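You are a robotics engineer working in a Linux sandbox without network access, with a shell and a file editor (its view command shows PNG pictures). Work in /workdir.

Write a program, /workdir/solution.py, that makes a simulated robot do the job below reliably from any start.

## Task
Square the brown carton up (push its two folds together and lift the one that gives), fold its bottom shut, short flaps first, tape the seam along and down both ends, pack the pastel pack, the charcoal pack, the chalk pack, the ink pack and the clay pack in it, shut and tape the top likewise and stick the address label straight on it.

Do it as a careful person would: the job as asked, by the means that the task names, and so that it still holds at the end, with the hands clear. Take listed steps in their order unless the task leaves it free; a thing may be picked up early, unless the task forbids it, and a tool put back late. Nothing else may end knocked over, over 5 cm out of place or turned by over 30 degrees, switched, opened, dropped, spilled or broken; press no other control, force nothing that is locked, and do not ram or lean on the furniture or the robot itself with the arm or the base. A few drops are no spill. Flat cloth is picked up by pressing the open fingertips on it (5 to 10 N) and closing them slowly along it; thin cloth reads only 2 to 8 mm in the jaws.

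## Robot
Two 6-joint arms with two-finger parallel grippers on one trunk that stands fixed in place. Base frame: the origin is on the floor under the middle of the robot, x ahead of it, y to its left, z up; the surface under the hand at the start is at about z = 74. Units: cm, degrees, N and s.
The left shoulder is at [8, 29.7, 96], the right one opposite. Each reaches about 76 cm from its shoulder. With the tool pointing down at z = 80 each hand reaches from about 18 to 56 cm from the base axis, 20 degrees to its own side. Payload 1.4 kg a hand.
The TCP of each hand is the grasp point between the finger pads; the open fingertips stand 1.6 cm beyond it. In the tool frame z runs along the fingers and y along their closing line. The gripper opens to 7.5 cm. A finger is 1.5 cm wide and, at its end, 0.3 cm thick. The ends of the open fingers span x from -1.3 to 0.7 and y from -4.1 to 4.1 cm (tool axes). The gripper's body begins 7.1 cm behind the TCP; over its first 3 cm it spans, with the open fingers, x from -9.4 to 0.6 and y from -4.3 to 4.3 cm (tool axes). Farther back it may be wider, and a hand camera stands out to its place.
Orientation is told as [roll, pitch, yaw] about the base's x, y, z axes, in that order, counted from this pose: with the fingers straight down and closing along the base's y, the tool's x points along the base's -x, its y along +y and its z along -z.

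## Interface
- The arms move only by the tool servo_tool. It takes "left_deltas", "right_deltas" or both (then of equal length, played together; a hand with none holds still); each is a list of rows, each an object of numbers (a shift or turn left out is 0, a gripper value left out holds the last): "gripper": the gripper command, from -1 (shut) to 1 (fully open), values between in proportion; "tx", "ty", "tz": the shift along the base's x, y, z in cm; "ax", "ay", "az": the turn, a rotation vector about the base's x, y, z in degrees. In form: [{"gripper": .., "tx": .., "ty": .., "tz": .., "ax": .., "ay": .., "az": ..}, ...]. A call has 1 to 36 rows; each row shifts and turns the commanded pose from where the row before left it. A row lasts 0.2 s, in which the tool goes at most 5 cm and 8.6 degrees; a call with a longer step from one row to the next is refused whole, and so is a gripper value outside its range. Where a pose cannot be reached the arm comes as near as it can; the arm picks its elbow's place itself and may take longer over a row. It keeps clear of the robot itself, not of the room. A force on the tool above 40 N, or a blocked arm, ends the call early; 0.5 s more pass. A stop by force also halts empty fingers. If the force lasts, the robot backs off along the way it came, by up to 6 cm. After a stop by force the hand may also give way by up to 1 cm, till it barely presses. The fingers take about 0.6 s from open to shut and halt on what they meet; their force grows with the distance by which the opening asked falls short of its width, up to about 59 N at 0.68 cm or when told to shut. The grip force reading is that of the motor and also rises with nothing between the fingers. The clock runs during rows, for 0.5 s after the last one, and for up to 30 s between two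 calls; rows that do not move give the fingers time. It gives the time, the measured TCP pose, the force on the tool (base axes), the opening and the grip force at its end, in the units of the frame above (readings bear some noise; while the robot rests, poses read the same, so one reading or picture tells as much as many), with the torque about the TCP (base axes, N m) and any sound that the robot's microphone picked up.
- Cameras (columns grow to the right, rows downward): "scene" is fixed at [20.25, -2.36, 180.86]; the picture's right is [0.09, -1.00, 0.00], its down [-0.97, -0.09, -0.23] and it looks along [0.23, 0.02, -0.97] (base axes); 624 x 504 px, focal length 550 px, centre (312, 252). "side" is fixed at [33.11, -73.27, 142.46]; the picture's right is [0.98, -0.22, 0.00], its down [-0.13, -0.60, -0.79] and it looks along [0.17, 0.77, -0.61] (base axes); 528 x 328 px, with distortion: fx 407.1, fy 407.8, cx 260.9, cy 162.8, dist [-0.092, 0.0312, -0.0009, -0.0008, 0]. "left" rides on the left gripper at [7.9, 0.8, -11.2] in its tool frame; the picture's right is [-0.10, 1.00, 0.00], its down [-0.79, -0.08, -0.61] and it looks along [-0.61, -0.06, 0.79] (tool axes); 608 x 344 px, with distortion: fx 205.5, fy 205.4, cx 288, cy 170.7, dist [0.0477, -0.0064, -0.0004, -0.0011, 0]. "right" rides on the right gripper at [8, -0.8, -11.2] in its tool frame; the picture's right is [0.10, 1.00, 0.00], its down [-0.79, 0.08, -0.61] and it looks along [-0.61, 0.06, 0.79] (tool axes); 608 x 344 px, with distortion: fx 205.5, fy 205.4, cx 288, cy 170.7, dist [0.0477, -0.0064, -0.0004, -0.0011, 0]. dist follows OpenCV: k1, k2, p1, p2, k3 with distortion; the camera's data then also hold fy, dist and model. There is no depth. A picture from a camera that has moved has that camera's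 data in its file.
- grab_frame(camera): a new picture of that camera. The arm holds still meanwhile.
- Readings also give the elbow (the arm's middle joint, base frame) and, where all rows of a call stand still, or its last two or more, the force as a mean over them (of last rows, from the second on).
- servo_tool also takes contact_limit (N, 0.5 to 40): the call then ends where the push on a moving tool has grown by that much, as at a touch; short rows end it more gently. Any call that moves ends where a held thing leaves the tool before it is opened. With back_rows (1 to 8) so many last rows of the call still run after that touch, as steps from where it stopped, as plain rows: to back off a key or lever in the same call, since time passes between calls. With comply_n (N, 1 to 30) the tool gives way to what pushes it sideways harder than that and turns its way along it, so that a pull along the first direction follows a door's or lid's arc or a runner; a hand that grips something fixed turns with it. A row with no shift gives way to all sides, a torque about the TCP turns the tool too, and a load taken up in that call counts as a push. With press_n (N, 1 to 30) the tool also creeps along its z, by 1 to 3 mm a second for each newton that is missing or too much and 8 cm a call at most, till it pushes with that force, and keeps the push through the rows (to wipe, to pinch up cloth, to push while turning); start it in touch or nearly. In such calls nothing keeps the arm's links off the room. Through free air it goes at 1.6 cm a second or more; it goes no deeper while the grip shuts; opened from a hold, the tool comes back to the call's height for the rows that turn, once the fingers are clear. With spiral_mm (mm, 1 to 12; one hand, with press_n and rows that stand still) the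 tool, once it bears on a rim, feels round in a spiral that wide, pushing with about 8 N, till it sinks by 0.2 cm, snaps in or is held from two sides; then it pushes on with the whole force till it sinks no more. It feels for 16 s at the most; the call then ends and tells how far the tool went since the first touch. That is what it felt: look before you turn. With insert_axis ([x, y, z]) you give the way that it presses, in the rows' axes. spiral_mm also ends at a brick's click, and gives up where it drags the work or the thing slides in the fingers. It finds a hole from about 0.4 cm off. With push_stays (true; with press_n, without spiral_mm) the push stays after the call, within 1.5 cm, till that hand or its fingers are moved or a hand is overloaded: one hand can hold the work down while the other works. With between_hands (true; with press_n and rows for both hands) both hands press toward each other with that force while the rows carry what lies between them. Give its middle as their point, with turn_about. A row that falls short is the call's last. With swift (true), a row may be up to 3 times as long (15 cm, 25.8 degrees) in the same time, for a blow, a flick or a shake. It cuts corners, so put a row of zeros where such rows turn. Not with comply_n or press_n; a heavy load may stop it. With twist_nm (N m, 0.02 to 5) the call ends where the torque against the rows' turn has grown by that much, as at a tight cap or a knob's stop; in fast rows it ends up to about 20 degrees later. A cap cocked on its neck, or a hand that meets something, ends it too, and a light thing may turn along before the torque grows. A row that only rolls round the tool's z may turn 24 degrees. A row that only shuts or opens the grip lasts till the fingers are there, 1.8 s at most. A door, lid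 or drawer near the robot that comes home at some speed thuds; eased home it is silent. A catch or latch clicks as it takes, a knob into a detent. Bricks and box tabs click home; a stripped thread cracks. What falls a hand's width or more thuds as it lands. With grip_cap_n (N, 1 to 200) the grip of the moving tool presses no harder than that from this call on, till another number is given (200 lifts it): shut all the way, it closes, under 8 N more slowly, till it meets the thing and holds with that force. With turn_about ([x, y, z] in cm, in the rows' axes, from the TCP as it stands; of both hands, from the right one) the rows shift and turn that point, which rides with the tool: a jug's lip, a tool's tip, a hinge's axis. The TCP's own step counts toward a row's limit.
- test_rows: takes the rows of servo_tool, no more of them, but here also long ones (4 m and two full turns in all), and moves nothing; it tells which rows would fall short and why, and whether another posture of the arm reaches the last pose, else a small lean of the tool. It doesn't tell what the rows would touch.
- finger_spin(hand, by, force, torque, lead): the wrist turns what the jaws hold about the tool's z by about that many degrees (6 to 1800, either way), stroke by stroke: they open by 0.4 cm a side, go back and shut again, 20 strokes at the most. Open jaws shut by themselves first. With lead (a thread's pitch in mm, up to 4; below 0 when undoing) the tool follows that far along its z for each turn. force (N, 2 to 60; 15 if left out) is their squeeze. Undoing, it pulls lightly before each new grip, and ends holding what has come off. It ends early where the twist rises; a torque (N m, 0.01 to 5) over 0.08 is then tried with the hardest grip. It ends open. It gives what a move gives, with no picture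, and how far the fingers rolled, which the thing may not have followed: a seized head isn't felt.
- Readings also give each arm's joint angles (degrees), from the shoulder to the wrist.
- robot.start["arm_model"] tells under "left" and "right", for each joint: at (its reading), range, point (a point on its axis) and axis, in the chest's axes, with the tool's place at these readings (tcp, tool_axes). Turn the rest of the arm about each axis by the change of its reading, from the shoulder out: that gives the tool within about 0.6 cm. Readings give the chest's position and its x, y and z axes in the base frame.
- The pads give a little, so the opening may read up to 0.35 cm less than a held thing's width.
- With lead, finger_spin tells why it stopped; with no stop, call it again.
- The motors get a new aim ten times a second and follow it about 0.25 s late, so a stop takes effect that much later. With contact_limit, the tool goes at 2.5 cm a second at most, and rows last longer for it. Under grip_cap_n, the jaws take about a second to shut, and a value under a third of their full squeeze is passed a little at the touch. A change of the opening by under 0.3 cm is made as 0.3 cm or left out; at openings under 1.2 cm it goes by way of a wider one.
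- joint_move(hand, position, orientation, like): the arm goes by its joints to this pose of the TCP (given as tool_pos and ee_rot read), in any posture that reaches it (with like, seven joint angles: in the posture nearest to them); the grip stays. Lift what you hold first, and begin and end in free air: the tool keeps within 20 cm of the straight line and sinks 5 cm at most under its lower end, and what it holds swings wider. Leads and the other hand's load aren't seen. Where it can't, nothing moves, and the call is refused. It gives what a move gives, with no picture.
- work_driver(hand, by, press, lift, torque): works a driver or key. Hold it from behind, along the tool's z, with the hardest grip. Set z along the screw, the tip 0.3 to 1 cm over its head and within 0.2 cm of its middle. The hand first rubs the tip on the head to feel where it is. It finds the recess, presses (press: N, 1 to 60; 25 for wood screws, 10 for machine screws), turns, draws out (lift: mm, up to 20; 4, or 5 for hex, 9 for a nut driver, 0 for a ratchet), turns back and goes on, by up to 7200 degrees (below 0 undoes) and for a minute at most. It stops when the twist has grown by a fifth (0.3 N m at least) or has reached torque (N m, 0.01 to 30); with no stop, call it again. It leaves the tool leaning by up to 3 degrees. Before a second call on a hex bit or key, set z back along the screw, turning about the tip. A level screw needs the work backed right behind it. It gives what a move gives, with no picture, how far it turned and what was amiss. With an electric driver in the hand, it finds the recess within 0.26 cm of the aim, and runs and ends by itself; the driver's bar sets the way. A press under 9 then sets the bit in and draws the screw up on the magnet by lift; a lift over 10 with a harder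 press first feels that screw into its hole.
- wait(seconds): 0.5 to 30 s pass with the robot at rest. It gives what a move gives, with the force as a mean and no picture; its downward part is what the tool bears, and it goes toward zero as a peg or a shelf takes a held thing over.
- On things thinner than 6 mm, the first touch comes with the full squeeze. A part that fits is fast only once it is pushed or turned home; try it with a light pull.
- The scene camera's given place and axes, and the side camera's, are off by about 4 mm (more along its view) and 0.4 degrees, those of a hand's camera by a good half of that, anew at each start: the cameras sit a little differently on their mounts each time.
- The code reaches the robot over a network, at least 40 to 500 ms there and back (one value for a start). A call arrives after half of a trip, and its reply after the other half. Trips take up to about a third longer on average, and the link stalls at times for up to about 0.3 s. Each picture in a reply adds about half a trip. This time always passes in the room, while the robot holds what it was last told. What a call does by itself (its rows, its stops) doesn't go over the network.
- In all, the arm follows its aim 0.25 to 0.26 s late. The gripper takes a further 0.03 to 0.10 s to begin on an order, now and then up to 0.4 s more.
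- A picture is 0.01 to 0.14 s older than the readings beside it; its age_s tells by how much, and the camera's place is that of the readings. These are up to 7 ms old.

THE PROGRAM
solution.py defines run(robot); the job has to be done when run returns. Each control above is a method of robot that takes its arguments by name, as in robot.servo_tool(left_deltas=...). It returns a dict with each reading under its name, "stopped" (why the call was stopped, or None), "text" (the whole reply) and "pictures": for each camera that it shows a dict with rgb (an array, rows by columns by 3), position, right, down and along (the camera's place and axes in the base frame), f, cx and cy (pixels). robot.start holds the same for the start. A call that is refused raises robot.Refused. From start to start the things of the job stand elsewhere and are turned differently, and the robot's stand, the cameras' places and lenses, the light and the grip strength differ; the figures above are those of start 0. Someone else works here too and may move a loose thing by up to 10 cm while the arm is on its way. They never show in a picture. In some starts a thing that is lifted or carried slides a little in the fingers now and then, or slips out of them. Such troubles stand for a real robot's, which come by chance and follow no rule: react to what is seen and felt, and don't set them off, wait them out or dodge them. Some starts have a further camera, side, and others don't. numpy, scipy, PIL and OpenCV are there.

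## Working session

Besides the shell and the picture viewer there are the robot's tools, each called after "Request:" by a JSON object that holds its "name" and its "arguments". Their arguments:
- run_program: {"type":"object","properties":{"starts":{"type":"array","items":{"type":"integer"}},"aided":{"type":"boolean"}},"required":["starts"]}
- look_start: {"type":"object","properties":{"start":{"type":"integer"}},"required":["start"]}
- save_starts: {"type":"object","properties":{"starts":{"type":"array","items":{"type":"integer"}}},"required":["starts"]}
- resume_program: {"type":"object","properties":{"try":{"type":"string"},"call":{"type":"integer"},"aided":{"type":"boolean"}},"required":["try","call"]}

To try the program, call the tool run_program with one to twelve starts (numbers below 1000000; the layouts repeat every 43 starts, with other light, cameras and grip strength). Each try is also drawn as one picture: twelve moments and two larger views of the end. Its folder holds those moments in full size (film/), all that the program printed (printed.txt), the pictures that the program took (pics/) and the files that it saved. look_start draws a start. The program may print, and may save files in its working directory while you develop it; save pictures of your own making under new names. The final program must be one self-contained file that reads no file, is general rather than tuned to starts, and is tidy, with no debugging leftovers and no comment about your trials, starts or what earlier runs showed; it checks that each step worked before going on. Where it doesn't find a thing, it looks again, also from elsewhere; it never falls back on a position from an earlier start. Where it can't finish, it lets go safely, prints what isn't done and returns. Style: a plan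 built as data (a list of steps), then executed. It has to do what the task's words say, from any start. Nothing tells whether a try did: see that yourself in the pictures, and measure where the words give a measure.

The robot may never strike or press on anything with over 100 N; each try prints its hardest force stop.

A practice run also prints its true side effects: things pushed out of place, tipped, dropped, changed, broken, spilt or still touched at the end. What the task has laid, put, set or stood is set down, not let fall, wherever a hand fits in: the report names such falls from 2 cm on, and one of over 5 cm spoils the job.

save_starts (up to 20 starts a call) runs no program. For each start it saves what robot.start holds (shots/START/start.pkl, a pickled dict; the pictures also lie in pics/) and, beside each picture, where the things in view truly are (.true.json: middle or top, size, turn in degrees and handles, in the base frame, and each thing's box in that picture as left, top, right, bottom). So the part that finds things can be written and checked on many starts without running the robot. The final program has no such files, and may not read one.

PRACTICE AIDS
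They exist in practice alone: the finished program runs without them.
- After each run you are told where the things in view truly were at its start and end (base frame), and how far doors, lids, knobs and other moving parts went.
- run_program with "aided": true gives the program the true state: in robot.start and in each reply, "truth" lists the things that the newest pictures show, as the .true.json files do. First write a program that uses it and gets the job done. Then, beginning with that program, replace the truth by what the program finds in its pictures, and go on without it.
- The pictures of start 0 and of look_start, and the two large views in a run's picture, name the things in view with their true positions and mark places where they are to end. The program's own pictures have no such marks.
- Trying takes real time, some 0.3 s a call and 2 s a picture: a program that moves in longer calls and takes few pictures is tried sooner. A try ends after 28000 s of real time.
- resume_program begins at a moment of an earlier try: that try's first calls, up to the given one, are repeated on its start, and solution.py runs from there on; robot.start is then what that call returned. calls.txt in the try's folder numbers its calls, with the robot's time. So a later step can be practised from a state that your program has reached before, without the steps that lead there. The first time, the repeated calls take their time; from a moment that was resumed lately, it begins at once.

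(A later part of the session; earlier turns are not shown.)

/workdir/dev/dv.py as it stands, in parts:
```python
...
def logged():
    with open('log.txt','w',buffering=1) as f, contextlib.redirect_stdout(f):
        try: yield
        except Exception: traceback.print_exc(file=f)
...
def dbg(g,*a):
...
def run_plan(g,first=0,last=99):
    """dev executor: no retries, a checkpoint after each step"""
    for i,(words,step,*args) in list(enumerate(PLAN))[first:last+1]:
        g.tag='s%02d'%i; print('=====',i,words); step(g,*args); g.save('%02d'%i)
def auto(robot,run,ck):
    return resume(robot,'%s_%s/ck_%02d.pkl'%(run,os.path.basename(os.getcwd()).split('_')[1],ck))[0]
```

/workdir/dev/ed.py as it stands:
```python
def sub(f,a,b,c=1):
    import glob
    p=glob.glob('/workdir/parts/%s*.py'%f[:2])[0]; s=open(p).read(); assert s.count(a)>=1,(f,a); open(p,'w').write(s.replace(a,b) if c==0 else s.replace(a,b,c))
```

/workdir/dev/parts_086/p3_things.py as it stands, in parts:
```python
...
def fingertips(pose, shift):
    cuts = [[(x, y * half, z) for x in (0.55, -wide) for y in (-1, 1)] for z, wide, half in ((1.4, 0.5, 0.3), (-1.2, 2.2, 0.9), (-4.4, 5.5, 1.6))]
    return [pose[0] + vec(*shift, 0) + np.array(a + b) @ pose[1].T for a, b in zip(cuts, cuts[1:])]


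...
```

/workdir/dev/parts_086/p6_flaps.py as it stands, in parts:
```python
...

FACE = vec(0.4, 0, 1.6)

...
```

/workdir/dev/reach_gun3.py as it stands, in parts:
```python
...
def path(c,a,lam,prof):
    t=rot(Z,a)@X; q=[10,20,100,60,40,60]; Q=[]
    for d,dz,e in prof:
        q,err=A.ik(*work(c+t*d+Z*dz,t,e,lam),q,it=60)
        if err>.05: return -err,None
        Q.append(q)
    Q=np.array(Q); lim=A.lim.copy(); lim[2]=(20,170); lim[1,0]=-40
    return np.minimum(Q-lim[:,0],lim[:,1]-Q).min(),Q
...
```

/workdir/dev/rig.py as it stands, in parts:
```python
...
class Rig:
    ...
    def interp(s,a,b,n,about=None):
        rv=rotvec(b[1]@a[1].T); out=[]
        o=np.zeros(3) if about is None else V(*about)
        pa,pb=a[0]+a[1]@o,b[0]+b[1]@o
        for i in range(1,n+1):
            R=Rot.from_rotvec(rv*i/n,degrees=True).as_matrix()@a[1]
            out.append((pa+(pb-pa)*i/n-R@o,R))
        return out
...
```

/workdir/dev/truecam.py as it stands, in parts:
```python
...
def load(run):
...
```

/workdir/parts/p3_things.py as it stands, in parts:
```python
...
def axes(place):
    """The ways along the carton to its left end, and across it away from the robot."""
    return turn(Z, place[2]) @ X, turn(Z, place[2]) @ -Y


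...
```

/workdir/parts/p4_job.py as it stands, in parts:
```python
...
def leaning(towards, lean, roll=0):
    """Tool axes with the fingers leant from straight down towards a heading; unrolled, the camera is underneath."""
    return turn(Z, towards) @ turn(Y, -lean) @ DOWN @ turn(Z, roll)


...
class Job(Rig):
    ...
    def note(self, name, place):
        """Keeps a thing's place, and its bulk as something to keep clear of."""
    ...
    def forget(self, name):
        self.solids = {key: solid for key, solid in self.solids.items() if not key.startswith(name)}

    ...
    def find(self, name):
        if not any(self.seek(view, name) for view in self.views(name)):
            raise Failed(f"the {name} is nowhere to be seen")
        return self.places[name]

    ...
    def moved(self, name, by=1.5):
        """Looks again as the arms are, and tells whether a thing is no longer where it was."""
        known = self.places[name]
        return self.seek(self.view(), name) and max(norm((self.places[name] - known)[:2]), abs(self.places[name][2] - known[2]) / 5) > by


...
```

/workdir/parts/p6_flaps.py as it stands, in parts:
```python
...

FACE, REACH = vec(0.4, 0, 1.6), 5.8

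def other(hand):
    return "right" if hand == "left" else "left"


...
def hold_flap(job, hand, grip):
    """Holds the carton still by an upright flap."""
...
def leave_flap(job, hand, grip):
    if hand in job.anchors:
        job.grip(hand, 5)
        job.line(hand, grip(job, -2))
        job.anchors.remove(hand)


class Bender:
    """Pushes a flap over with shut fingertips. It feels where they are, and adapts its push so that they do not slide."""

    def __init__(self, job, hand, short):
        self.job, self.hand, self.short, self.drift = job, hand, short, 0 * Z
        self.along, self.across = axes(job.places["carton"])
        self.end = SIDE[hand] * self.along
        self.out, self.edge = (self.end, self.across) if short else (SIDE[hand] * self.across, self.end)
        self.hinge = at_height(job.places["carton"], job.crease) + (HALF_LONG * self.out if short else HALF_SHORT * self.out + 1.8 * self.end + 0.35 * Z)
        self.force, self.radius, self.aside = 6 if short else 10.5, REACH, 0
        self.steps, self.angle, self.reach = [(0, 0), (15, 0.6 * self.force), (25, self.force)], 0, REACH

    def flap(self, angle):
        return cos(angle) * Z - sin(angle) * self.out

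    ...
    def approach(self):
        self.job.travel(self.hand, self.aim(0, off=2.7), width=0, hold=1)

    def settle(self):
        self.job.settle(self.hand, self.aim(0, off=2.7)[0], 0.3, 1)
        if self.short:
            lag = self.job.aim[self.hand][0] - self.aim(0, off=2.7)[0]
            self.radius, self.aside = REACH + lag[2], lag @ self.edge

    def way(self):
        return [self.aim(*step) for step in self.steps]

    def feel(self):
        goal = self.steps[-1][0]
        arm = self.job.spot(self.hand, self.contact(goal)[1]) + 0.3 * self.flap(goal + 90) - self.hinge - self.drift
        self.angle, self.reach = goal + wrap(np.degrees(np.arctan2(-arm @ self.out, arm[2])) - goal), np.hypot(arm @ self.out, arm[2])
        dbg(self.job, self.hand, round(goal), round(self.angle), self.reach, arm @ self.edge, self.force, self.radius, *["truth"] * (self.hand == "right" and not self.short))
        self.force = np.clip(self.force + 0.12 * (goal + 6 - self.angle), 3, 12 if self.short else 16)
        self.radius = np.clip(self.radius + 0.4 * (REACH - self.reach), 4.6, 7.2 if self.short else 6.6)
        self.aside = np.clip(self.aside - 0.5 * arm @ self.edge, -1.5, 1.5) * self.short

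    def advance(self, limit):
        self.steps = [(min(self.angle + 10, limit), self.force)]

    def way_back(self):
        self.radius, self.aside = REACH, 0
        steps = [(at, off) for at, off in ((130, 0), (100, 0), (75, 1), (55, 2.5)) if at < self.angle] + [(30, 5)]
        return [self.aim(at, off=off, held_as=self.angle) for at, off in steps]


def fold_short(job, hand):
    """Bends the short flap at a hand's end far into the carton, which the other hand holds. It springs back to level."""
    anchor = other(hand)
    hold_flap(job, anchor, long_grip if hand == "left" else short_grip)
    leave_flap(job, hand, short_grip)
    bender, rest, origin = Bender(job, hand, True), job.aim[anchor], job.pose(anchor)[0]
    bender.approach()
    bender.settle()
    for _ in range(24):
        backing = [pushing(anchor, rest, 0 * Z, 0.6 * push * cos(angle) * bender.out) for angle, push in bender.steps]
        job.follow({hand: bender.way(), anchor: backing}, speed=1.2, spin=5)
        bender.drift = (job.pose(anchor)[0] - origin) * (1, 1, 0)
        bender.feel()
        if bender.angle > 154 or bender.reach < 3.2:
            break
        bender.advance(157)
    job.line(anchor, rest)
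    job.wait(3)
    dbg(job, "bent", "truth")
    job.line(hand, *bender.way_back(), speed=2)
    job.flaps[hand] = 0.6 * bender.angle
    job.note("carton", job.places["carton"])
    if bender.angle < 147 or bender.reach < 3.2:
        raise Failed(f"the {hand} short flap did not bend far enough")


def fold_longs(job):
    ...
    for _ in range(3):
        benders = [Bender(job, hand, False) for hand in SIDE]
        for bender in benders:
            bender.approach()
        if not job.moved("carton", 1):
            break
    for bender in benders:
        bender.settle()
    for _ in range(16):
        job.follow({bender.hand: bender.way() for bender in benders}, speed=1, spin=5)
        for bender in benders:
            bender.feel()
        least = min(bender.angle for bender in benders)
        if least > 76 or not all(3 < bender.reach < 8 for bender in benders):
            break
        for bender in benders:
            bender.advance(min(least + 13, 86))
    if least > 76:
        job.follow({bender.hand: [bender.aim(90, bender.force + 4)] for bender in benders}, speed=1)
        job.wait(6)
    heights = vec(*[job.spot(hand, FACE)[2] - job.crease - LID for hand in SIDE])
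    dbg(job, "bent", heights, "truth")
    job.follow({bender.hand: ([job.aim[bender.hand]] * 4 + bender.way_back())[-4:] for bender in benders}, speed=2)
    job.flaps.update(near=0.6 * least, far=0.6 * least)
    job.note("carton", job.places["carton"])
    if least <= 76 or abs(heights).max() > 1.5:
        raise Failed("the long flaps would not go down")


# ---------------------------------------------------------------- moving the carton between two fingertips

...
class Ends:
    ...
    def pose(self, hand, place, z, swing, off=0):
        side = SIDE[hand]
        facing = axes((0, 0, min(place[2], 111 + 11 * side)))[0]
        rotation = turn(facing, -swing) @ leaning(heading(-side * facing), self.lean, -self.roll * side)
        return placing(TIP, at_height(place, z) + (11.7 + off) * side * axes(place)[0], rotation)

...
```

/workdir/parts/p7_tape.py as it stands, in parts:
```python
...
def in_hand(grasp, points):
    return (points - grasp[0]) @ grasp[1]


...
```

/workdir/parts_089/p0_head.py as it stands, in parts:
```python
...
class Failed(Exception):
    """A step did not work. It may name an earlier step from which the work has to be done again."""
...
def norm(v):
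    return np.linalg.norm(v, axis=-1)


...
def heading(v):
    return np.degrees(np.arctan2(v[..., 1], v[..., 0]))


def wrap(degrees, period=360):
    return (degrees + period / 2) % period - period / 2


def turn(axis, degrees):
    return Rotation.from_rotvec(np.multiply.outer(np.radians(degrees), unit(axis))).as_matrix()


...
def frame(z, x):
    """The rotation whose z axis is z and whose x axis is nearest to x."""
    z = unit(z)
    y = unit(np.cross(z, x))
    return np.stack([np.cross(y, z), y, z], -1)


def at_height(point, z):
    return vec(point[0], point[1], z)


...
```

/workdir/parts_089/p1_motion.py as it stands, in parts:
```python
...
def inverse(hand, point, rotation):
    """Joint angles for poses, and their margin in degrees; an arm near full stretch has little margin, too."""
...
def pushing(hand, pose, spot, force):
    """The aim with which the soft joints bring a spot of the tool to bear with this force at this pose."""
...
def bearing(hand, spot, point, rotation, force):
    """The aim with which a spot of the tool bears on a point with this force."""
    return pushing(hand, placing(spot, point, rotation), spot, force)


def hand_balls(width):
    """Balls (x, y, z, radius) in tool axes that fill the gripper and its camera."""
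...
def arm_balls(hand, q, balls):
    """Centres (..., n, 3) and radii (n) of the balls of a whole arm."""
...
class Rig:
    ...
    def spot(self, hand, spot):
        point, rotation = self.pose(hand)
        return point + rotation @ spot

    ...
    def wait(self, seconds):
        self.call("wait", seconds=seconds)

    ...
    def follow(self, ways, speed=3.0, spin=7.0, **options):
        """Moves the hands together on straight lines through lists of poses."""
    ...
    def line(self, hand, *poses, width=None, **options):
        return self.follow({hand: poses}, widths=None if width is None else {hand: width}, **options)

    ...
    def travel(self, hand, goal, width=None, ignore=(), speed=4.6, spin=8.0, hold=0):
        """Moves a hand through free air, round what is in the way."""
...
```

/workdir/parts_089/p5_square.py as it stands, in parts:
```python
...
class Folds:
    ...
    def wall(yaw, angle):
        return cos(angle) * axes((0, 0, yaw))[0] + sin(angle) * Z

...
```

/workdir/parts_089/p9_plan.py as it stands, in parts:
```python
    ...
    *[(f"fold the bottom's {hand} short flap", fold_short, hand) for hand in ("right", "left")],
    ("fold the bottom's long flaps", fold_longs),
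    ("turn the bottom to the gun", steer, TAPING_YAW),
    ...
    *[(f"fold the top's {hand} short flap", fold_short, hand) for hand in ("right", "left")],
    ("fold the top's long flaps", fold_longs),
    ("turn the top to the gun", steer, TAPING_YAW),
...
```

```bash
cd /workdir/runs; cat 091_start39/log.txt 092_start10/log.txt | grep -v -E "^ +(File|\^|~|try|g=|raise|g\.tag)|CHECK|Traceback" | cut -c1-170
```

```text
===== 9 fold the bottom's long flaps
   route left [157] clearance [-0.2  1.2  3.1  7.1  8.9  9.3  9.5  8.9  6.4  3.8  1.3]
   route right [158] clearance [ 1.8  4.1  6.7  9.8 10.4  9.8  9.2  7.7  4.7  1.9 -0.7]
[160 t280] seek carton [ 39.8  -1.  105.9  92.1] err [0.2 0.2 1.9] shear 92 fb-3 lb98 rb93
[163 t286] left 25 33 5.3 0.1 10.5 5.8 
[164 t286] right 25 29 5.7 -0.0 10.5 5.8 | c [39.7 -1.2 86.6] yaw 115 shear 88 bb30 fb23 lb98 rb93
[165 t288] left 42 63 6.0 0.5 10.3 6.0 
[166 t288] right 39 47 5.6 -0.0 10.7 5.9 | c [39.4 -1.  86.6] yaw 116 shear 91 bb49 fb62 lb98 rb93
[167 t289] left 60 91 9.0 1.8 8.6 6.0 
[168 t289] right 57 75 7.1 1.5 10.5 5.9 | c [44.8  1.5 86.6] yaw 128 shear 88 bb16 fb43 lb98 rb93
[169 t289] bent [-0.1  1.9] | c [44.8  1.5 86.6] yaw 128 shear 88 bb16 fb43 lb98 rb93
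dv.Failed: the long flaps would not go down
===== 9 fold the bottom's long flaps
   route right [156] clearance [ 1.8  2.9  3.7  4.6  4.6  3.6  2.9  3.2  1.8  0.5 -0.7]
[158 t302] seek carton [ 39.6   0.1 106.4  91. ] err [-0.1  0.2  1.4] shear 92 lb91 rb97
   route right [159] clearance [ 0.6  1.4  3.9  6.5  8.1  9.2 10.4 10.1  6.6  3.4  1.5]
[161 t308] seek carton [ 39.6   0.1 106.1  90.8] err [-0.1  0.2  1.1] shear 92 lb91 rb97
[164 t315] left 25 45 5.5 0.0 10.5 5.8 
[165 t315] right 25 31 5.6 0.3 10.5 5.8 | c [39.  -0.4 86.6] yaw nan shear 87 bb28 fb35 lb91 rb97
[166 t317] left 44 65 6.0 0.4 8.9 5.9 
[167 t317] right 41 49 5.7 0.4 10.4 5.9 | c [38.9 -0.2 86.6] yaw nan shear 88 bb46 fb58 lb91 rb97
[168 t319] left 62 91 8.0 1.5 7.1 5.8 
[169 t319] right 59 74 6.1 1.2 10.3 5.9 | c [43.2  2.2 86.6] yaw nan shear 87 bb28 fb42 lb91 rb97
[170 t319] bent [-0.   1.7] | c [43.2  2.2 86.6] yaw nan shear 87 bb28 fb42 lb91 rb97
dv.Failed: the long flaps would not go down
```

```bash
cd /workdir/dev; cat > e1.py <<'EOF'
from ed import sub
sub('p6','''        self.force, self.radius, self.aside = 6 if short else 10.5, REACH, 0
        self.steps, self.angle, self.reach = [(0, 0), (15, 0.6 * self.force), (25, self.force)], 0, REACH
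''','''        self.name = hand if short else {"left": "far", "right": "near"}[hand]
        self.angle, self.wanted = job.flaps[self.name], 5.8 if short else 5.4
        self.force, self.radius, self.reach, self.aside = 6 if short else 4.5, self.wanted, self.wanted, 0
        self.steps = [(self.angle + more, push) for more, push in (((0, 0), (15, 3.5), (25, 6)) if short else ((0, 0), (12, 4.5)))]
        self.before = self.aim(self.angle, off=2.7)
''')
sub('p6','self.job.travel(self.hand, self.aim(0, off=2.7), width=0, hold=1)','self.job.travel(self.hand, self.before, width=0, hold=1)')
sub('p6','''        self.job.settle(self.hand, self.aim(0, off=2.7)[0], 0.3, 1)
        if self.short:
            lag = self.job.aim[self.hand][0] - self.aim(0, off=2.7)[0]
            self.radius, self.aside = REACH + lag[2], lag @ self.edge
''','''        self.job.settle(self.hand, self.before[0], 0.3, 1)
        if self.short:
            lag = self.job.aim[self.hand][0] - self.before[0]
            self.radius, self.aside = self.wanted + lag @ self.flap(self.angle), lag @ self.edge
''')
sub('p6','''        self.force = np.clip(self.force + 0.12 * (goal + 6 - self.angle), 3, 12 if self.short else 16)
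        self.radius = np.clip(self.radius + 0.4 * (REACH - self.reach), 4.6, 7.2 if self.short else 6.6)
''','''        if self.short:
            self.force = np.clip(self.force + 0.12 * (goal + 6 - self.angle), 3, 12)
        else:
            self.force = np.clip(self.force + 0.16 * (goal - self.angle) + np.interp(self.angle, (15, 30), (1, -0.3)), 0, 16)
        self.radius = np.clip(self.radius + 0.4 * (self.wanted - self.reach), self.wanted - 1.2, self.wanted + 1.4)
        if 3 < self.reach < 7.5:
            self.job.flaps[self.name] = max(self.job.flaps[self.name], 0.62 * self.angle - 4)
''')
sub('p6','''    def advance(self, limit):
        self.steps = [(min(self.angle + 10, limit), self.force)]
''','''    def advance(self, by):
        self.steps = [(self.angle + by, self.force)]
''')
sub('p6','self.radius, self.aside = REACH, 0\n        steps','self.radius, self.aside = self.wanted, 0\n        steps')
sub('p6','bender.advance(157)','bender.advance(min(10, 157 - bender.angle))')
sub('p6','''    job.flaps[hand] = 0.6 * bender.angle
''','')
sub('p6','''    job.flaps.update(near=0.6 * least, far=0.6 * least)
''','')
sub('p6','for _ in range(16):','for _ in range(30):')
sub('p6','not all(3 < bender.reach < 8 for','not all(3 < bender.reach < 7.5 for')
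sub('p6','bender.advance(min(least + 13, 86))','bender.advance(np.clip(least + 9 - bender.angle, 0, 7))')
sub('p6','''        job.follow({bender.hand: [bender.aim(90, bender.force + 4)] for bender in benders}, speed=1)
''','''        job.follow({bender.hand: [bender.aim(90, bender.force + more) for more in (0, 5)] for bender in benders}, speed=1)
        job.flaps.update(near=53, far=53)
''')
sub('p6','FACE, REACH = vec(0.4, 0, 1.6), 5.8','FACE = vec(0.4, 0, 1.6)')
EOF
python3 e1.py; export OMP_NUM_THREADS=1; LAST=10 python3 mock2.py 39 | tail -4
```

```text
8 fold the bottom's left short flap 38 {}
9 fold the bottom's long flaps 32 {}
10 turn the bottom to the gun 16 {}
39 f23 W[40  0] t243
```

Request:
{"name": "resume_program", "arguments": {"try": "090_start39", "call": 155, "aided": true}}

```text
start 39: the program ran to its end; ended at 307 s after 29 calls; force stops 0; side effects: none; picture: runs/093_start39/film.png
truly, at the start (base frame, cm): brown carton middle [33.1, 3.2, 74.2], turned -80.0 degrees; pastel pack middle [41.2, 26.0, 75.2], turned -178.0 degrees; brown carton inside top [28.7, 2.5, 81.8], turned -80.0 degrees; charcoal pack middle [30.7, 37.0, 75.1], turned 94.0 degrees; chalk pack middle [55.1, 13.8, 75.4], turned -60.0 degrees; ink pack middle [63.8, 33.4, 76.0], turned -92.0 degrees; clay pack middle [63.3, 2.5, 75.2], turned -75.0 degrees; address label middle [68.5, -21.7, 81.5], turned -100.0 degrees; brown carton front bottom flap middle [24.3, 1.8, 74.2], turned to 0.0 degrees (shut 90.0, open 0.0); brown carton left bottom flap middle [24.1, 5.3, 74.8], turned to 0.0 degrees (shut 90.0, open 0.0); brown carton back bottom flap middle [26.8, -13.0, 75.1], turned to 0.0 degrees (shut 90.0, open 0.0); brown carton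 left wall middle [32.5, 6.7, 74.8], turned to 2.0 degrees (shut 90.0, open 0.0); brown carton back wall middle [35.6, -11.5, 75.1], turned to 178.0 degrees (shut 90.0, open 0.0); brown carton right bottom flap middle [27.8, -16.4, 74.4], turned to -0.0 degrees (shut 90.0, open 0.0); brown carton right wall middle [36.2, -15.0, 74.4], turned to 2.0 degrees (shut 90.0, open 0.0); brown carton front top flap middle [41.8, 4.7, 74.2], turned to 0.0 degrees (shut 90.0, open 0.0)
truly, at the end (base frame, cm): brown carton middle [39.2, 0.0, 86.6], turned 129.0 degrees; brown carton inside top [33.3, -4.8, 91.1], turned 129.0 degrees; charcoal pack middle [30.7, 37.0, 75.1], turned 94.0 degrees; chalk pack middle [55.1, 13.8, 75.4], turned -60.0 degrees; ink pack middle [63.8, 33.4, 76.0], turned -92.0 degrees; clay pack middle [63.3, 2.5, 75.2], turned -75.0 degrees; address label middle [68.5, -21.7, 81.5], turned -100.0 degrees; brown carton back bottom flap middle [28.3, -8.0, 95.1], turned to 27.4 degrees (shut 90.0, open 0.0); brown carton front bottom flap middle [39.0, -0.2, 95.5], turned to 5.3 degrees (shut 90.0, open 0.0); brown carton left bottom flap middle [37.8, -10.2, 90.8], turned to 98.6 degrees (shut 90.0, open 0.0); brown carton right bottom flap middle [28.3, 1.1, 91.1], turned to 93.3 degrees (shut 90.0, open 0.0); brown carton back wall middle [26.9, -9.1, 86.6], turned to 92.6 degrees (shut 90.0, open 0.0); brown carton left wall middle [40.1, -13.3, 86.6], turned to 87.4 degrees (shut 90.0, open 0.0); brown carton right wall middle [26.0, 4.1, 86.6], turned to 87.4 degrees (shut 90.0, open 0.0); brown carton back top flap middle [27.0, -9.1, 77.8], turned to 1.6 degrees (shut 90.0, open 0.0); brown carton front top flap middle [39.3, 0.1, 77.8],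 turned to -1.3 degrees (shut 90.0, open 0.0)
truly, parts that move: brown carton front bottom flap turns from 90 (shut) to 0 (open) degrees: 0 at the start, -3.4 to 17.3 on the way, 5.3 at the end; brown carton left bottom flap turns from 90 (shut) to 0 (open) degrees: 0 at the start, 0 to 99.4 on the way, 98.6 at the end; brown carton back bottom flap turns from 90 (shut) to 0 (open) degrees: 0 at the start, 0 to 46.4 on the way, 27.4 at the end; brown carton left wall turns from 90 (shut) to 0 (open) degrees: 2 at the start, 2 to 92.4 on the way, 87.4 at the end; brown carton back wall turns from 90 (shut) to 0 (open) degrees: 178 at the start, 87.6 to 178 on the way, 92.6 at the end; brown carton right bottom flap turns from 90 (shut) to 0 (open) degrees: -0 at the start, -0 to 93.4 on the way, 93.3 at the end; brown carton right wall turns from 90 (shut) to 0 (open) degrees: 2 at the start, 2 to 92.4 on the way, 87.4 at the end; brown carton front top flap turns from 90 (shut) to 0 (open) degrees: 0 at the start, -1.8 to 0.9 on the way, -1.3 at the end
```

```bash
cd /workdir/runs; cat > ../dev/lg.sh <<'EOF'
#!/bin/bash
# lg.sh run [from-step] [to-step]
for d in /workdir/runs/$1*; do echo "--- $(basename $d)"; sed -n "/===== ${2:-[0-9]*} /,/===== ${3:-99} /p" $d/log.txt | grep -v -E "^ +(File|\^|~|try|g=|raise|g\.tag|route|return|job\.|self\.)|CHECK|Traceback" | sed -E 's/ +/ /g; s/\[ /[/g' | cut -c1-${W:-150}; done
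EOF
chmod +x ../dev/lg.sh; ../dev/lg.sh 093
```

```text
--- 093_start39
===== 9 fold the bottom's long flaps
[160 t280] seek carton [39.8 -1. 105.7 91.8] err [0.1 0.2 1.7] shear 92 fb-3 lb98 rb93
[163 t285] left 12 17 4.6 0.1 4.5 5.4 
[164 t285] right 12 13 5.4 0.2 4.5 5.4 | c [40.1 -1.1 86.6] yaw 116 shear 87 bb10 fb13 lb98 rb93
[165 t286] left 22 19 4.6 0.3 4.6 5.7 
[166 t286] right 20 16 5.4 0.1 5.4 5.4 | c [40.1 -1. 86.6] yaw 117 shear 87 bb13 fb14 lb98 rb93
[167 t287] left 25 20 4.7 0.4 5.7 6.0 
[168 t287] right 23 20 5.4 0.1 6.8 5.4 | c [40.1 -1. 86.6] yaw 118 shear 87 bb15 fb15 lb98 rb93
[169 t288] left 27 25 4.7 0.7 7.0 6.3 
[170 t288] right 27 23 5.3 0.0 7.9 5.5 | c [39.8 -0.9 86.6] yaw 118 shear 88 bb20 fb15 lb98 rb93
[171 t289] left 32 29 4.9 0.8 7.4 6.6 
[172 t289] right 30 29 5.2 -0.0 8.9 5.5 | c [39.6 -1. 86.6] yaw 119 shear 88 bb29 fb16 lb98 rb93
[173 t291] left 36 37 5.2 0.8 7.6 6.8 
[174 t291] right 36 34 4.9 -0.0 8.9 5.6 | c [39. -1.2 86.6] yaw 121 shear 87 bb39 fb16 lb98 rb93
[175 t292] left 43 38 5.2 0.8 7.2 6.8 
[176 t292] right 41 40 4.8 -0.1 9.0 5.8 | c [39. -1.2 86.6] yaw 121 shear 87 bb46 fb17 lb98 rb93
[177 t293] left 45 54 6.0 0.6 7.6 6.8 
[178 t293] right 47 58 6.6 0.6 8.7 6.0 | c [34.2 -4. 86.6] yaw 127 shear 87 bb27 fb5 lb98 rb93
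[179 t294] left 61 92 9.0 1.9 5.9 6.5 
[180 t294] right 63 78 7.0 1.1 6.7 5.5 | c [33. -4.5 86.6] yaw 129 shear 87 bb27 fb5 lb98 rb93
[183 t303] bent [-2. -2.4] | c [33. -4.6 86.6] yaw 129 shear 87 bb27 fb5 lb99 rb93
dv.Failed: the long flaps would not go down
```

```bash
cd /workdir/dev; cat > x_long.py <<'EOF'
from dv import *
def pad_aim(job,place,hand,angle,force=0,w=2.3,up=0,r=5.6,off=0,rho=0):
    end,out=(SIDE[hand]*way for way in axes(place))
    flap,normal=cos(angle)*Z-sin(angle)*out,-sin(angle)*Z-cos(angle)*out
    arm=HALF_SHORT*out+2*end+0.35*Z+r*flap-(0.2+off)*normal+up*Z
    R=turn(end,-5*(hand=="left"))@frame(-sin(53)*end-cos(53)*Z,end)@turn(Z,rho)
    push=force*normal
    return bearing(hand,vec(0.4,w/2,1.6),at_height(place,job.crease)+arm,R,push+0.6*end*(push@out)*(arm@end)/(arm@out))
def longs(job,steps,w=2.3):
    leave_flap(job,"right",long_grip)
    place=job.find('carton')
    for h in SIDE: job.travel(h,pad_aim(job,place,h,0,0,4.5,4,off=2),width=4.5,hold=1)
    for h in SIDE: job.settle(h,pad_aim(job,place,h,0,0,4.5,4,off=2)[0],0.25,1)
    job.follow({h:[pad_aim(job,place,h,0,0,4.5,0,off=2)] for h in SIDE},speed=1.5,hold=1)
    A=np.array([*axes(place),Z]); c=at_height(place,job.crease)
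    for k,st in enumerate(steps):
        job.follow({h:[pad_aim(job,place,h,a,f,w) for a,f in st] for h in SIDE},speed=1,spin=5,widths=dict.fromkeys(SIDE,w) if k==0 else None)
        o=[]
        for h in SIDE:
            p=A@(job.spot(h,vec(.4,w/2,1.6))-c); b=7.7-SIDE[h]*p[1]; z=p[2]-.35; o+=[vec(np.degrees(np.arctan2(b,z)),np.hypot(b,z),p[0])]
        dbg(job,st[-1],o,'truth')
    job.wait(6); dbg(job,'held',[job.spot(h,vec(.4,w/2,1.6))[2]-job.crease-LID for h in SIDE],'truth')
    job.follow({h:[pad_aim(job,place,h,a,0,w,u,off=o) for a,u,o in((75,0,0),(55,0.5,0.5),(50,3,0.5))] for h in SIDE},speed=1.5)
    dbg(job,'left','truth'); job.flaps.update(near=53,far=53); job.note('carton',place)
EOF
cat > ../solution.py <<'EOF'
import sys; sys.path.insert(0,'/workdir/dev')
from x_long import *
def run(robot):
    with logged():
        g=auto(robot,'090',8); longs(g,[[(0,0),(15,6)],[(30,9)],[(45,9)],[(60,9)],[(75,9)],[(90,10),(90,14)]]); run_plan(g,10,99)
EOF
cat > t1.py <<'EOF'
from x_long import *
class R: start=pickle.load(open('../shots/0/start.pkl','rb'))
g=Job(R)
for pl in((40.5,0,105),):
    o=[]
    for st in((0,0,4.5,0,5.6,2),(0,0),(15,6),(30,9),(45,9),(60,9),(75,9),(90,10),(90,14),(75,0),(55,0)):
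        Q={h:inverse(h,*pad_aim(g,vec(*pl),h,*st)) for h in SIDE}; B={h:arm_balls(h,Q[h][0],hand_balls(2.3)) for h in SIDE}
        o.append([(norm(B['left'][0][:,None]-B['right'][0][None])-B['left'][1][:,None]-B['right'][1]).min(),Q['left'][1],Q['right'][1]])
    o=np.array(o); print(pl,'gap',o[:,0].round(1),'m',o[:,1:].min(0).round())
    for h in SIDE:
        p=pad_aim(g,vec(*pl),h,45,0); A=np.array([*axes(pl),Z]); sp=vec(.4,1.15,1.6)
        C=np.array([A@((lambda P:P[0]+P[1]@sp)(pushing(h,p,sp,0.5*f))-p[0]-p[1]@sp)*2 for f in A]); print(h,C.round(2))
EOF
python3 t1.py
```

```text
(40.5, 0, 105) gap [10.1  9.1  3.6  4.4  5.2  6.   7.   7.9  9.2  2.9  3.1] m [29. 24.]
left [[ 0.42  0.03 -0.33]
 [ 0.03  0.68  0.25]
 [-0.33  0.24  0.68]]
right [[ 0.38 -0.07  0.18]
 [-0.07  0.63  0.08]
 [ 0.18  0.07  0.41]]
```

```bash
cd /workdir/dev; sed -i 's/+2\*end+/+2.3*end+/; s/w=2.3/w=2.1/g' x_long.py; python3 t1.py | head -1
```

```text
(40.5, 0, 105) gap [10.6  9.7  4.   4.8  5.6  6.4  7.4  8.4  9.7  3.5  3.8] m [30. 24.]
```

Request:
{"name": "resume_program", "arguments": {"try": "090_start39", "call": 155, "aided": true}}

```text
start 39: the program ran to its end; ended at 329 s after 36 calls; force stops 0; side effects: parcel right is still touched; parcel back is still touched; parcel right bottom is still touched; picture: runs/094_start39/film.png
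truly, at the start (base frame, cm): brown carton middle [33.1, 3.2, 74.2], turned -80.0 degrees; pastel pack middle [41.2, 26.0, 75.2], turned -178.0 degrees; brown carton inside top [28.7, 2.5, 81.8], turned -80.0 degrees; charcoal pack middle [30.7, 37.0, 75.1], turned 94.0 degrees; chalk pack middle [55.1, 13.8, 75.4], turned -60.0 degrees; ink pack middle [63.8, 33.4, 76.0], turned -92.0 degrees; clay pack middle [63.3, 2.5, 75.2], turned -75.0 degrees; address label middle [68.5, -21.7, 81.5], turned -100.0 degrees; brown carton front bottom flap middle [24.3, 1.8, 74.2], turned to 0.0 degrees (shut 90.0, open 0.0); brown carton left bottom flap middle [24.1, 5.3, 74.8], turned to 0.0 degrees (shut 90.0, open 0.0); brown carton back bottom flap middle [26.8, -13.0, 75.1], turned to 0.0 degrees (shut 90.0, open 0.0); brown carton left wall middle [32.5, 6.7, 74.8], turned to 2.0 degrees (shut 90.0, open 0.0); brown carton back wall middle [35.6, -11.5, 75.1], turned to 178.0 degrees (shut 90.0, open 0.0); brown carton right bottom flap middle [27.8, -16.4, 74.4], turned to -0.0 degrees (shut 90.0, open 0.0); brown carton right wall middle [36.2, -15.0, 74.4], turned to 2.0 degrees (shut 90.0, open 0.0); brown carton front top flap middle [41.8, 4.7, 74.2], turned to 0.0 degrees (shut 90.0, open 0.0)
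truly, at the end (base frame, cm): brown carton middle [34.5, 11.3, 87.6], turned 133.0 degrees; pastel pack middle [41.2, 25.8, 75.2], turned -178.0 degrees; brown carton inside top [28.5, 6.2, 91.6], turned 133.0 degrees; charcoal pack middle [30.7, 37.0, 75.1], turned 94.0 degrees; chalk pack middle [55.1, 13.8, 75.4], turned -60.0 degrees; ink pack middle [63.8, 33.4, 76.0], turned -92.0 degrees; clay pack middle [63.3, 2.5, 75.2], turned -75.0 degrees; address label middle [68.5, -21.7, 81.5], turned -100.0 degrees; brown carton right bottom flap middle [23.5, 11.8, 89.5], turned to 115.8 degrees (shut 90.0, open 0.0); brown carton right wall middle [21.4, 14.1, 86.2], turned to 91.1 degrees (shut 90.0, open 0.0); brown carton back bottom flap middle [22.6, 0.9, 95.7], turned to -0.5 degrees (shut 90.0, open 0.0); brown carton front bottom flap middle [31.9, 9.9, 95.3], turned to 41.7 degrees (shut 90.0, open 0.0); brown carton back wall middle [23.6, 0.6, 86.8], turned to 88.9 degrees (shut 90.0, open 0.0); brown carton right top flap middle [22.3, 13.8, 77.7], turned to 1.2 degrees (shut 90.0, open 0.0); brown carton left bottom flap middle [33.6, 0.7, 92.0], turned to 97.7 degrees (shut 90.0, open 0.0); brown carton back top flap middle [24.6, 0.4, 78.0], turned to 3.0 degrees (shut 90.0, open 0.0)
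truly, parts that move: brown carton front bottom flap turns from 90 (shut) to 0 (open) degrees: 0 at the start, -3.4 to 80.3 on the way, 41.7 at the end; brown carton left bottom flap turns from 90 (shut) to 0 (open) degrees: 0 at the start, 0 to 98.5 on the way, 97.7 at the end; brown carton back bottom flap turns from 90 (shut) to 0 (open) degrees: 0 at the start, -9.4 to 76.3 on the way, -0.5 at the end; brown carton left wall turns from 90 (shut) to 0 (open) degrees: 2 at the start, 2 to 92.4 on the way, 92.4 at the end; brown carton back wall turns from 90 (shut) to 0 (open) degrees: 178 at the start, 87.6 to 178 on the way, 88.9 at the end; brown carton right bottom flap turns from 90 (shut) to 0 (open) degrees: -0 at the start, -0 to 116 on the way, 115.8 at the end; brown carton right wall turns from 90 (shut) to 0 (open) degrees: 2 at the start, 2 to 92.4 on the way, 91.1 at the end; brown carton front top flap turns from 90 (shut) to 0 (open) degrees: 0 at the start, -4.6 to 0.8 on the way, -3.5 at the end
```

```bash
cd /workdir/dev; ./lg.sh 094
```

```text
--- 094_start39
===== 10 turn the bottom to the gun
[180 t304] seek carton [36.3 -1.5 108. 90.1] err [-0.1 0.5 0. ] shear 87 bb41 fb4 lb98 rb93
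[183 t311] seek carton None 
[190 t325] seek carton [29.8 0.7 131.6 88.5] err [-1. -0.1 2.6] shear 92 fb45 ft-4 lb98 rb93
 !! [191] stopped in row 9 (left hand): the held thing left the tool; the commanded pose is now the measured one
[191] l t329.4 p[20.7 11.4 91.6] e[1.2 -0.9 1.7] r[-4. -4. 1.] m11 F[0.2 0.1 -0.3] w0.0
[191] r t329.4 p[53.4 -7.3 93.5] e[-0.3 0.6 0.7] r[1. -0. 0.] m6 F[-1.7 0.3 -1.2] w0.0
 ends.carry(np.linspace(ends.take(z, 10), goal, 6)[1:], z, 10, speed=1.2, hold=2)
dv.Failed: the move was stopped: stopped in row 9 (left hand): the held thing left the tool; the commanded pose is now the measured one
```

```bash
cd /workdir/runs; sed -n '1,/===== 10/p' 094_start39/log.txt | grep -v route | sed -E 's/ +/ /g' | cut -c1-170
```

```text
[158 t274] seek carton [ 39.8 -0.8 106.6 94.2] err [0.1 0.4 2.6] shear 92 fb-3 lb98 rb93
[165 t286] [15, 6] [[12.4 4.9 2.2], [11.3 5.6 -2.3]] | c [40. -1. 86.6] yaw 109 shear 87 bb12 fb9 lb98 rb93
[167 t288] [30, 9] [[24.6 5. 2.2], [27.4 5.4 -2.3]] | c [39.6 -1.2 86.6] yaw 109 shear 87 bb33 fb15 lb98 rb93
[169 t289] [45, 9] [[30.8 5.1 2.2], [45. 5. -2.3]] | c [39.2 -1.3 86.6] yaw 109 shear 87 bb54 bt6 fb16 lb98 rb93
[171 t290] [60, 9] [[37.6 4.6 2. ], [61.1 4.5 -2.3]] | c [38.8 -1.4 86.6] yaw 109 shear 87 bb70 bt9 fb16 lb98 rb93
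[173 t292] [75, 9] [[48.5 4.8 2. ], [84.5 6. -2.4]] | c [37.8 -1.8 86.5] yaw 108 shear 88 bb65 fb12 ft-4 lb98 rb93
[175 t294] [90, 14] [[47.8 4.2 2.1], [98. 6.4 -2.6]] | c [37.8 -1.8 86.5] yaw 108 shear 88 bb75 fb10 ft-4 lb98 rb93
[177 t300] held [2.6, -1.2] | c [37.8 -1.8 86.5] yaw 108 shear 88 bb76 fb10 ft-5 lb98 rb93
[179 t304] left | c [36.4 -2. 86.6] yaw 108 shear 88 bb41 fb4 lb98 rb93
===== 10 turn the bottom to the gun
```

```bash
cd /workdir/dev
cat > e1.py <<'EOF'
import glob
from ed import sub
p=glob.glob('/workdir/parts/p6*.py')[0]; s=open(p).read()
a=s.index('class Bender'); b=s.index('# ---------------------------------------------------------------- moving the carton')
s=s[:a]+'''def along_crease(job, hand):
    """Tool axes with the fingers leant in from a hand's end of the carton, parallel to its long walls."""
    end = SIDE[hand] * axes(job.places["carton"])[0]
    return turn(end, -5 * (hand == "left")) @ frame(-sin(53) * end - cos(53) * Z, end)


class Bender:
    """Pushes a flap over with shut fingertips. It feels where they are, and adapts its push so that they do not slide."""

    def __init__(self, job, hand, name):
        self.job, self.hand, self.name, self.short, self.drift = job, hand, name, name in SIDE, 0 * Z
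        self.along, self.across = axes(job.places["carton"])
        self.end = SIDE[hand] * self.along
        self.out, self.edge = (self.end, self.across) if self.short else (SIDE[hand] * self.across, self.end)
        self.hinge = at_height(job.places["carton"], job.crease)
        self.hinge += HALF_LONG * self.out if self.short else HALF_SHORT * self.out + 0.8 * self.end + 0.35 * Z
        self.angle, self.wanted = job.flaps[name], 5.8 if self.short else 5.5
        self.radius, self.aside = self.wanted, 0
        self.before = self.aim(self.angle, off=2.7)

    def flap(self, angle):
        return cos(angle) * Z - sin(angle) * self.out

    def contact(self, angle):
        """The tool's axes, and the spot of it that touches."""
        if not self.short:
            return along_crease(self.job, self.hand), FACE
        lean, spin = np.interp(angle, (0, 60, 80, 100, 130, 160), (28, 34, 38, 40, 28, 12)), np.interp(angle, (15, 60), (0, 90))
        rotation = turn(self.along, -10) @ frame(-sin(lean) * self.end - cos(lean) * Z, sin(spin) * self.end - cos(spin) * self.across)
        return rotation, vec(0.4 * sin(spin), 0, 1.6)

    def aim(self, angle, force=0, off=0, held_as=None):
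        rotation, spot = self.contact(angle if held_as is None else held_as)
        point = self.hinge + self.drift + self.radius * self.flap(angle) - (0.3 + off) * self.flap(angle + 90) + self.aside * self.edge
        return bearing(self.hand, spot, point, rotation, force * self.flap(angle + 90))

    def feel(self, goal):
        """The flap's angle, and how far the fingertips are from the crease and from their place along it."""
        arm = self.job.spot(self.hand, self.contact(goal)[1]) + 0.3 * self.flap(goal + 90) - self.hinge - self.drift
        return goal + wrap(np.degrees(np.arctan2(-arm @ self.out, arm[2])) - goal), np.hypot(arm @ self.out, arm[2]), arm @ self.edge

    def bend(self, until, force, lead, backing, drift):
        """Bends the flap step by step, and tells whether it got there.

        The other hand takes the push: backing gives its aim for a level force, and drift how far the carton has given way.
        """
        job, hand = self.job, self.hand
        lag = (job.aim[hand][0] - self.before[0]) * self.short
        self.radius, self.aside = self.wanted + lag @ self.flap(self.angle), lag @ self.edge
        steps = [(self.angle, 0), (self.angle + 15, 0.6 * force), (self.angle + 25, force)]
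        for _ in range(24):
            job.follow({hand: [self.aim(*step) for step in steps], other(hand): [backing(push * cos(angle)) for angle, push in steps]},
                       speed=1.2, spin=5)
            self.drift, goal = drift(), steps[-1][0]
            self.angle, reach, astray = self.feel(goal)
            dbg(job, self.name, round(goal), round(self.angle), reach, astray, force, self.radius, self.drift @ self.out, *["truth"] * (not self.short))
            if not 3.2 < reach < 7.7:
                break
            job.flaps[self.name] = max(job.flaps[self.name], 0.62 * self.angle - 3)
            if self.angle > until:
                return True
            force = np.clip(force + 0.12 * (goal + lead - self.angle), 3, 13)
            self.radius = np.clip(self.radius + 0.4 * (self.wanted - reach), self.wanted - 1.2, self.wanted + 1.4)
            self.aside = np.clip(self.aside - 0.5 * astray, -1.5, 1.5) * self.short
            steps = [(min(self.angle + 10, until + 5), force)]
        return False

    def leave(self):
        self.radius, self.aside = self.wanted, 0
        steps = [(at, off) for at, off in ((130, 0), (100, 0), (75, 1), (55, 2.5)) if at < self.angle] + [(30, 5)]
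        self.job.line(self.hand, *[self.aim(at, off=off, held_as=self.angle) for at, off in steps], speed=2)
        self.job.note("carton", self.job.places["carton"])


def fold_short(job, hand):
    """Bends the short flap at a hand's end far into the carton, which the other hand holds. It springs back to level."""
    anchor = other(hand)
    hold_flap(job, anchor, long_grip if hand == "left" else short_grip)
    leave_flap(job, hand, short_grip)
    bender, rest, origin = Bender(job, hand, hand), job.aim[anchor], job.pose(anchor)[0]
    job.travel(hand, bender.before, width=0, hold=1)
    job.settle(hand, bender.before[0], 0.3, 1)
    bent = bender.bend(153, 6, 6, lambda force: pushing(anchor, rest, 0 * Z, 0.6 * force * bender.out),
                       lambda: (job.pose(anchor)[0] - origin) * (1, 1, 0))
    job.line(anchor, rest)
    job.wait(3)
    dbg(job, "bent", "truth")
    bender.leave()
    if not bent:
        raise Failed(f"the {hand} short flap did not bend far enough")


def behind_wall(job, hand, force=0, off=0):
    """The aim with which shut fingers back the long wall on a hand's side, just under its crease."""
    end, out = (SIDE[hand] * way for way in axes(job.places["carton"]))
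    point = at_height(job.places["carton"], job.crease) + 0.8 * end + (HALF_SHORT + off) * out
    if hand == "left":
        return bearing(hand, FACE, point + 1.4 * out - 2 * Z, along_crease(job, hand), -force * (out + 0.25 * Z))
    return bearing(hand, TIP, point + 0.4 * out - Z, leaning(heading(-out) + 15, 45, 70), -force * out)


def fold_long(job, name):
    """Bends a long flap flat while the other hand backs the opposite wall. It springs half way back."""
    hand = "left" if name == "far" else "right"
    backer = other(hand)
    leave_flap(job, "right", long_grip)
    job.find("carton")
    for _ in range(3):
        bender = Bender(job, hand, name)
        poses = {hand: bender.before, backer: behind_wall(job, backer, 0, 2)}
        for each in SIDE:
            job.travel(each, poses[each], width=0, hold=1)
        if not job.moved("carton", 1.2):
            break
    for each in SIDE:
        job.settle(each, poses[each][0], 0.3, 1)
    touch = behind_wall(job, backer)
    spot = in_hand(touch, touch[0] + touch[1] @ TIP)
    bent = bender.bend(77, 9, 2, lambda force: behind_wall(job, backer, 0.75 * max(force, 0)),
                       lambda: (job.spot(backer, TIP) - touch[0] - touch[1] @ TIP) @ bender.out * bender.out)
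    if bent:
        job.follow({hand: [bender.aim(90, 10), bender.aim(90, 14)], backer: [touch, behind_wall(job, backer, 0, 2.5)]}, speed=1.2)
        job.wait(5)
        job.flaps[name] = 52
    height = job.spot(hand, FACE)[2] - job.crease - LID
    dbg(job, "bent", height, "truth")
    job.line(backer, behind_wall(job, backer, 0, 3))
    bender.leave()
    if not bent or abs(height) > 1.5:
        raise Failed(f"the {name} long flap would not go down")


'''+s[b:]
s=s.replace("    spot = in_hand(touch, touch[0] + touch[1] @ TIP)\n","")
open(p,'w').write(s)
sub('p9','''("fold the bottom's long flaps", fold_longs),''','''*[(f"fold the bottom's {name} long flap", fold_long, name) for name in ("far", "near")],''')
sub('p9','''("fold the top's long flaps", fold_longs),''','''*[(f"fold the top's {name} long flap", fold_long, name) for name in ("far", "near")],''')
EOF
python3 e1.py; cat > t1.py <<'EOF'
from dv import *
class R: start=pickle.load(open('../shots/0/start.pkl','rb'))
g=Job(R); g.forget('things')
for crease in (91.3,84.3):
  for pl in((40.5,0,105),(43.5,0,105),(39,-1,95),(41,2,115)):
   for h,name in(('left','far'),('right','near')):
    g.crease=crease; g.places['carton']=vec(*pl); o=[]; b=Bender(g,h,name)
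    for a,f in((0,0),(15,5.4),(25,9),(25,11),(35,11),(60,11),(80,11),(90,14)):
        P={h:b.aim(a,f),other(h):behind_wall(g,other(h),.75*f*cos(a))}
        Q={k:inverse(k,*P[k]) for k in SIDE}; B={k:arm_balls(k,Q[k][0],hand_balls(0)) for k in SIDE}
        o.append([(norm(B['left'][0][:,None]-B['right'][0][None])-B['left'][1][:,None]-B['right'][1]).min(),Q['left'][1],Q['right'][1]])
    o=np.array(o); print(crease,pl,name,'gap',o[:,0].round(1),'m',o[:,1:].min(0).round())
EOF
python3 t1.py
```

```text
91.3 (40.5, 0, 105) far gap [16.3  8.5  4.2  3.3  3.9  5.1  6.8  8. ] m [27. 34.]
91.3 (40.5, 0, 105) near gap [11.2  6.8  5.2  4.5  4.9  6.   6.3  7.4] m [34. 27.]
91.3 (43.5, 0, 105) far gap [16.3  8.4  4.   3.1  3.6  5.   6.6  7.9] m [21. 39.]
91.3 (43.5, 0, 105) near gap [11.2  6.8  5.2  4.4  4.8  5.9  6.2  7.3] m [27. 21.]
91.3 (39, -1, 95) far gap [16.3  8.8  4.3  2.9  3.2  4.6  6.5  7.4] m [22. 23.]
91.3 (39, -1, 95) near gap [11.2  6.6  5.1  4.3  4.9  6.1  6.6  8. ] m [29. 40.]
91.3 (41, 2, 115) far gap [16.3  8.6  4.7  4.1  4.6  5.9  7.3  8.5] m [34. 38.]
91.3 (41, 2, 115) near gap [11.2  7.   5.4  4.7  5.1  6.   6.1  7. ] m [42. 16.]
84.3 (40.5, 0, 105) far gap [16.3  8.   3.8  3.3  3.7  5.2  6.8  8. ] m [35. 26.]
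84.3 (40.5, 0, 105) near gap [11.2  6.5  5.1  4.5  4.7  6.3  6.6  7.7] m [39. 35.]
84.3 (43.5, 0, 105) far gap [16.3  7.8  3.6  3.2  3.5  5.   6.6  7.9] m [29. 31.]
84.3 (43.5, 0, 105) near gap [11.2  6.5  5.   4.4  4.6  6.1  6.5  7.7] m [32. 28.]
84.3 (39, -1, 95) far gap [16.3  8.3  3.7  2.5  3.1  4.4  6.3  7.4] m [30. 23.]
84.3 (39, -1, 95) near gap [11.2  6.3  4.8  4.2  4.6  6.4  7.   8.4] m [33. 42.]
84.3 (41, 2, 115) far gap [16.3  8.1  4.5  4.2  4.6  6.1  7.4  8.8] m [43. 30.]
84.3 (41, 2, 115) near gap [11.2  6.8  5.4  4.7  5.   6.2  6.3  7.3] m [47. 23.]
```

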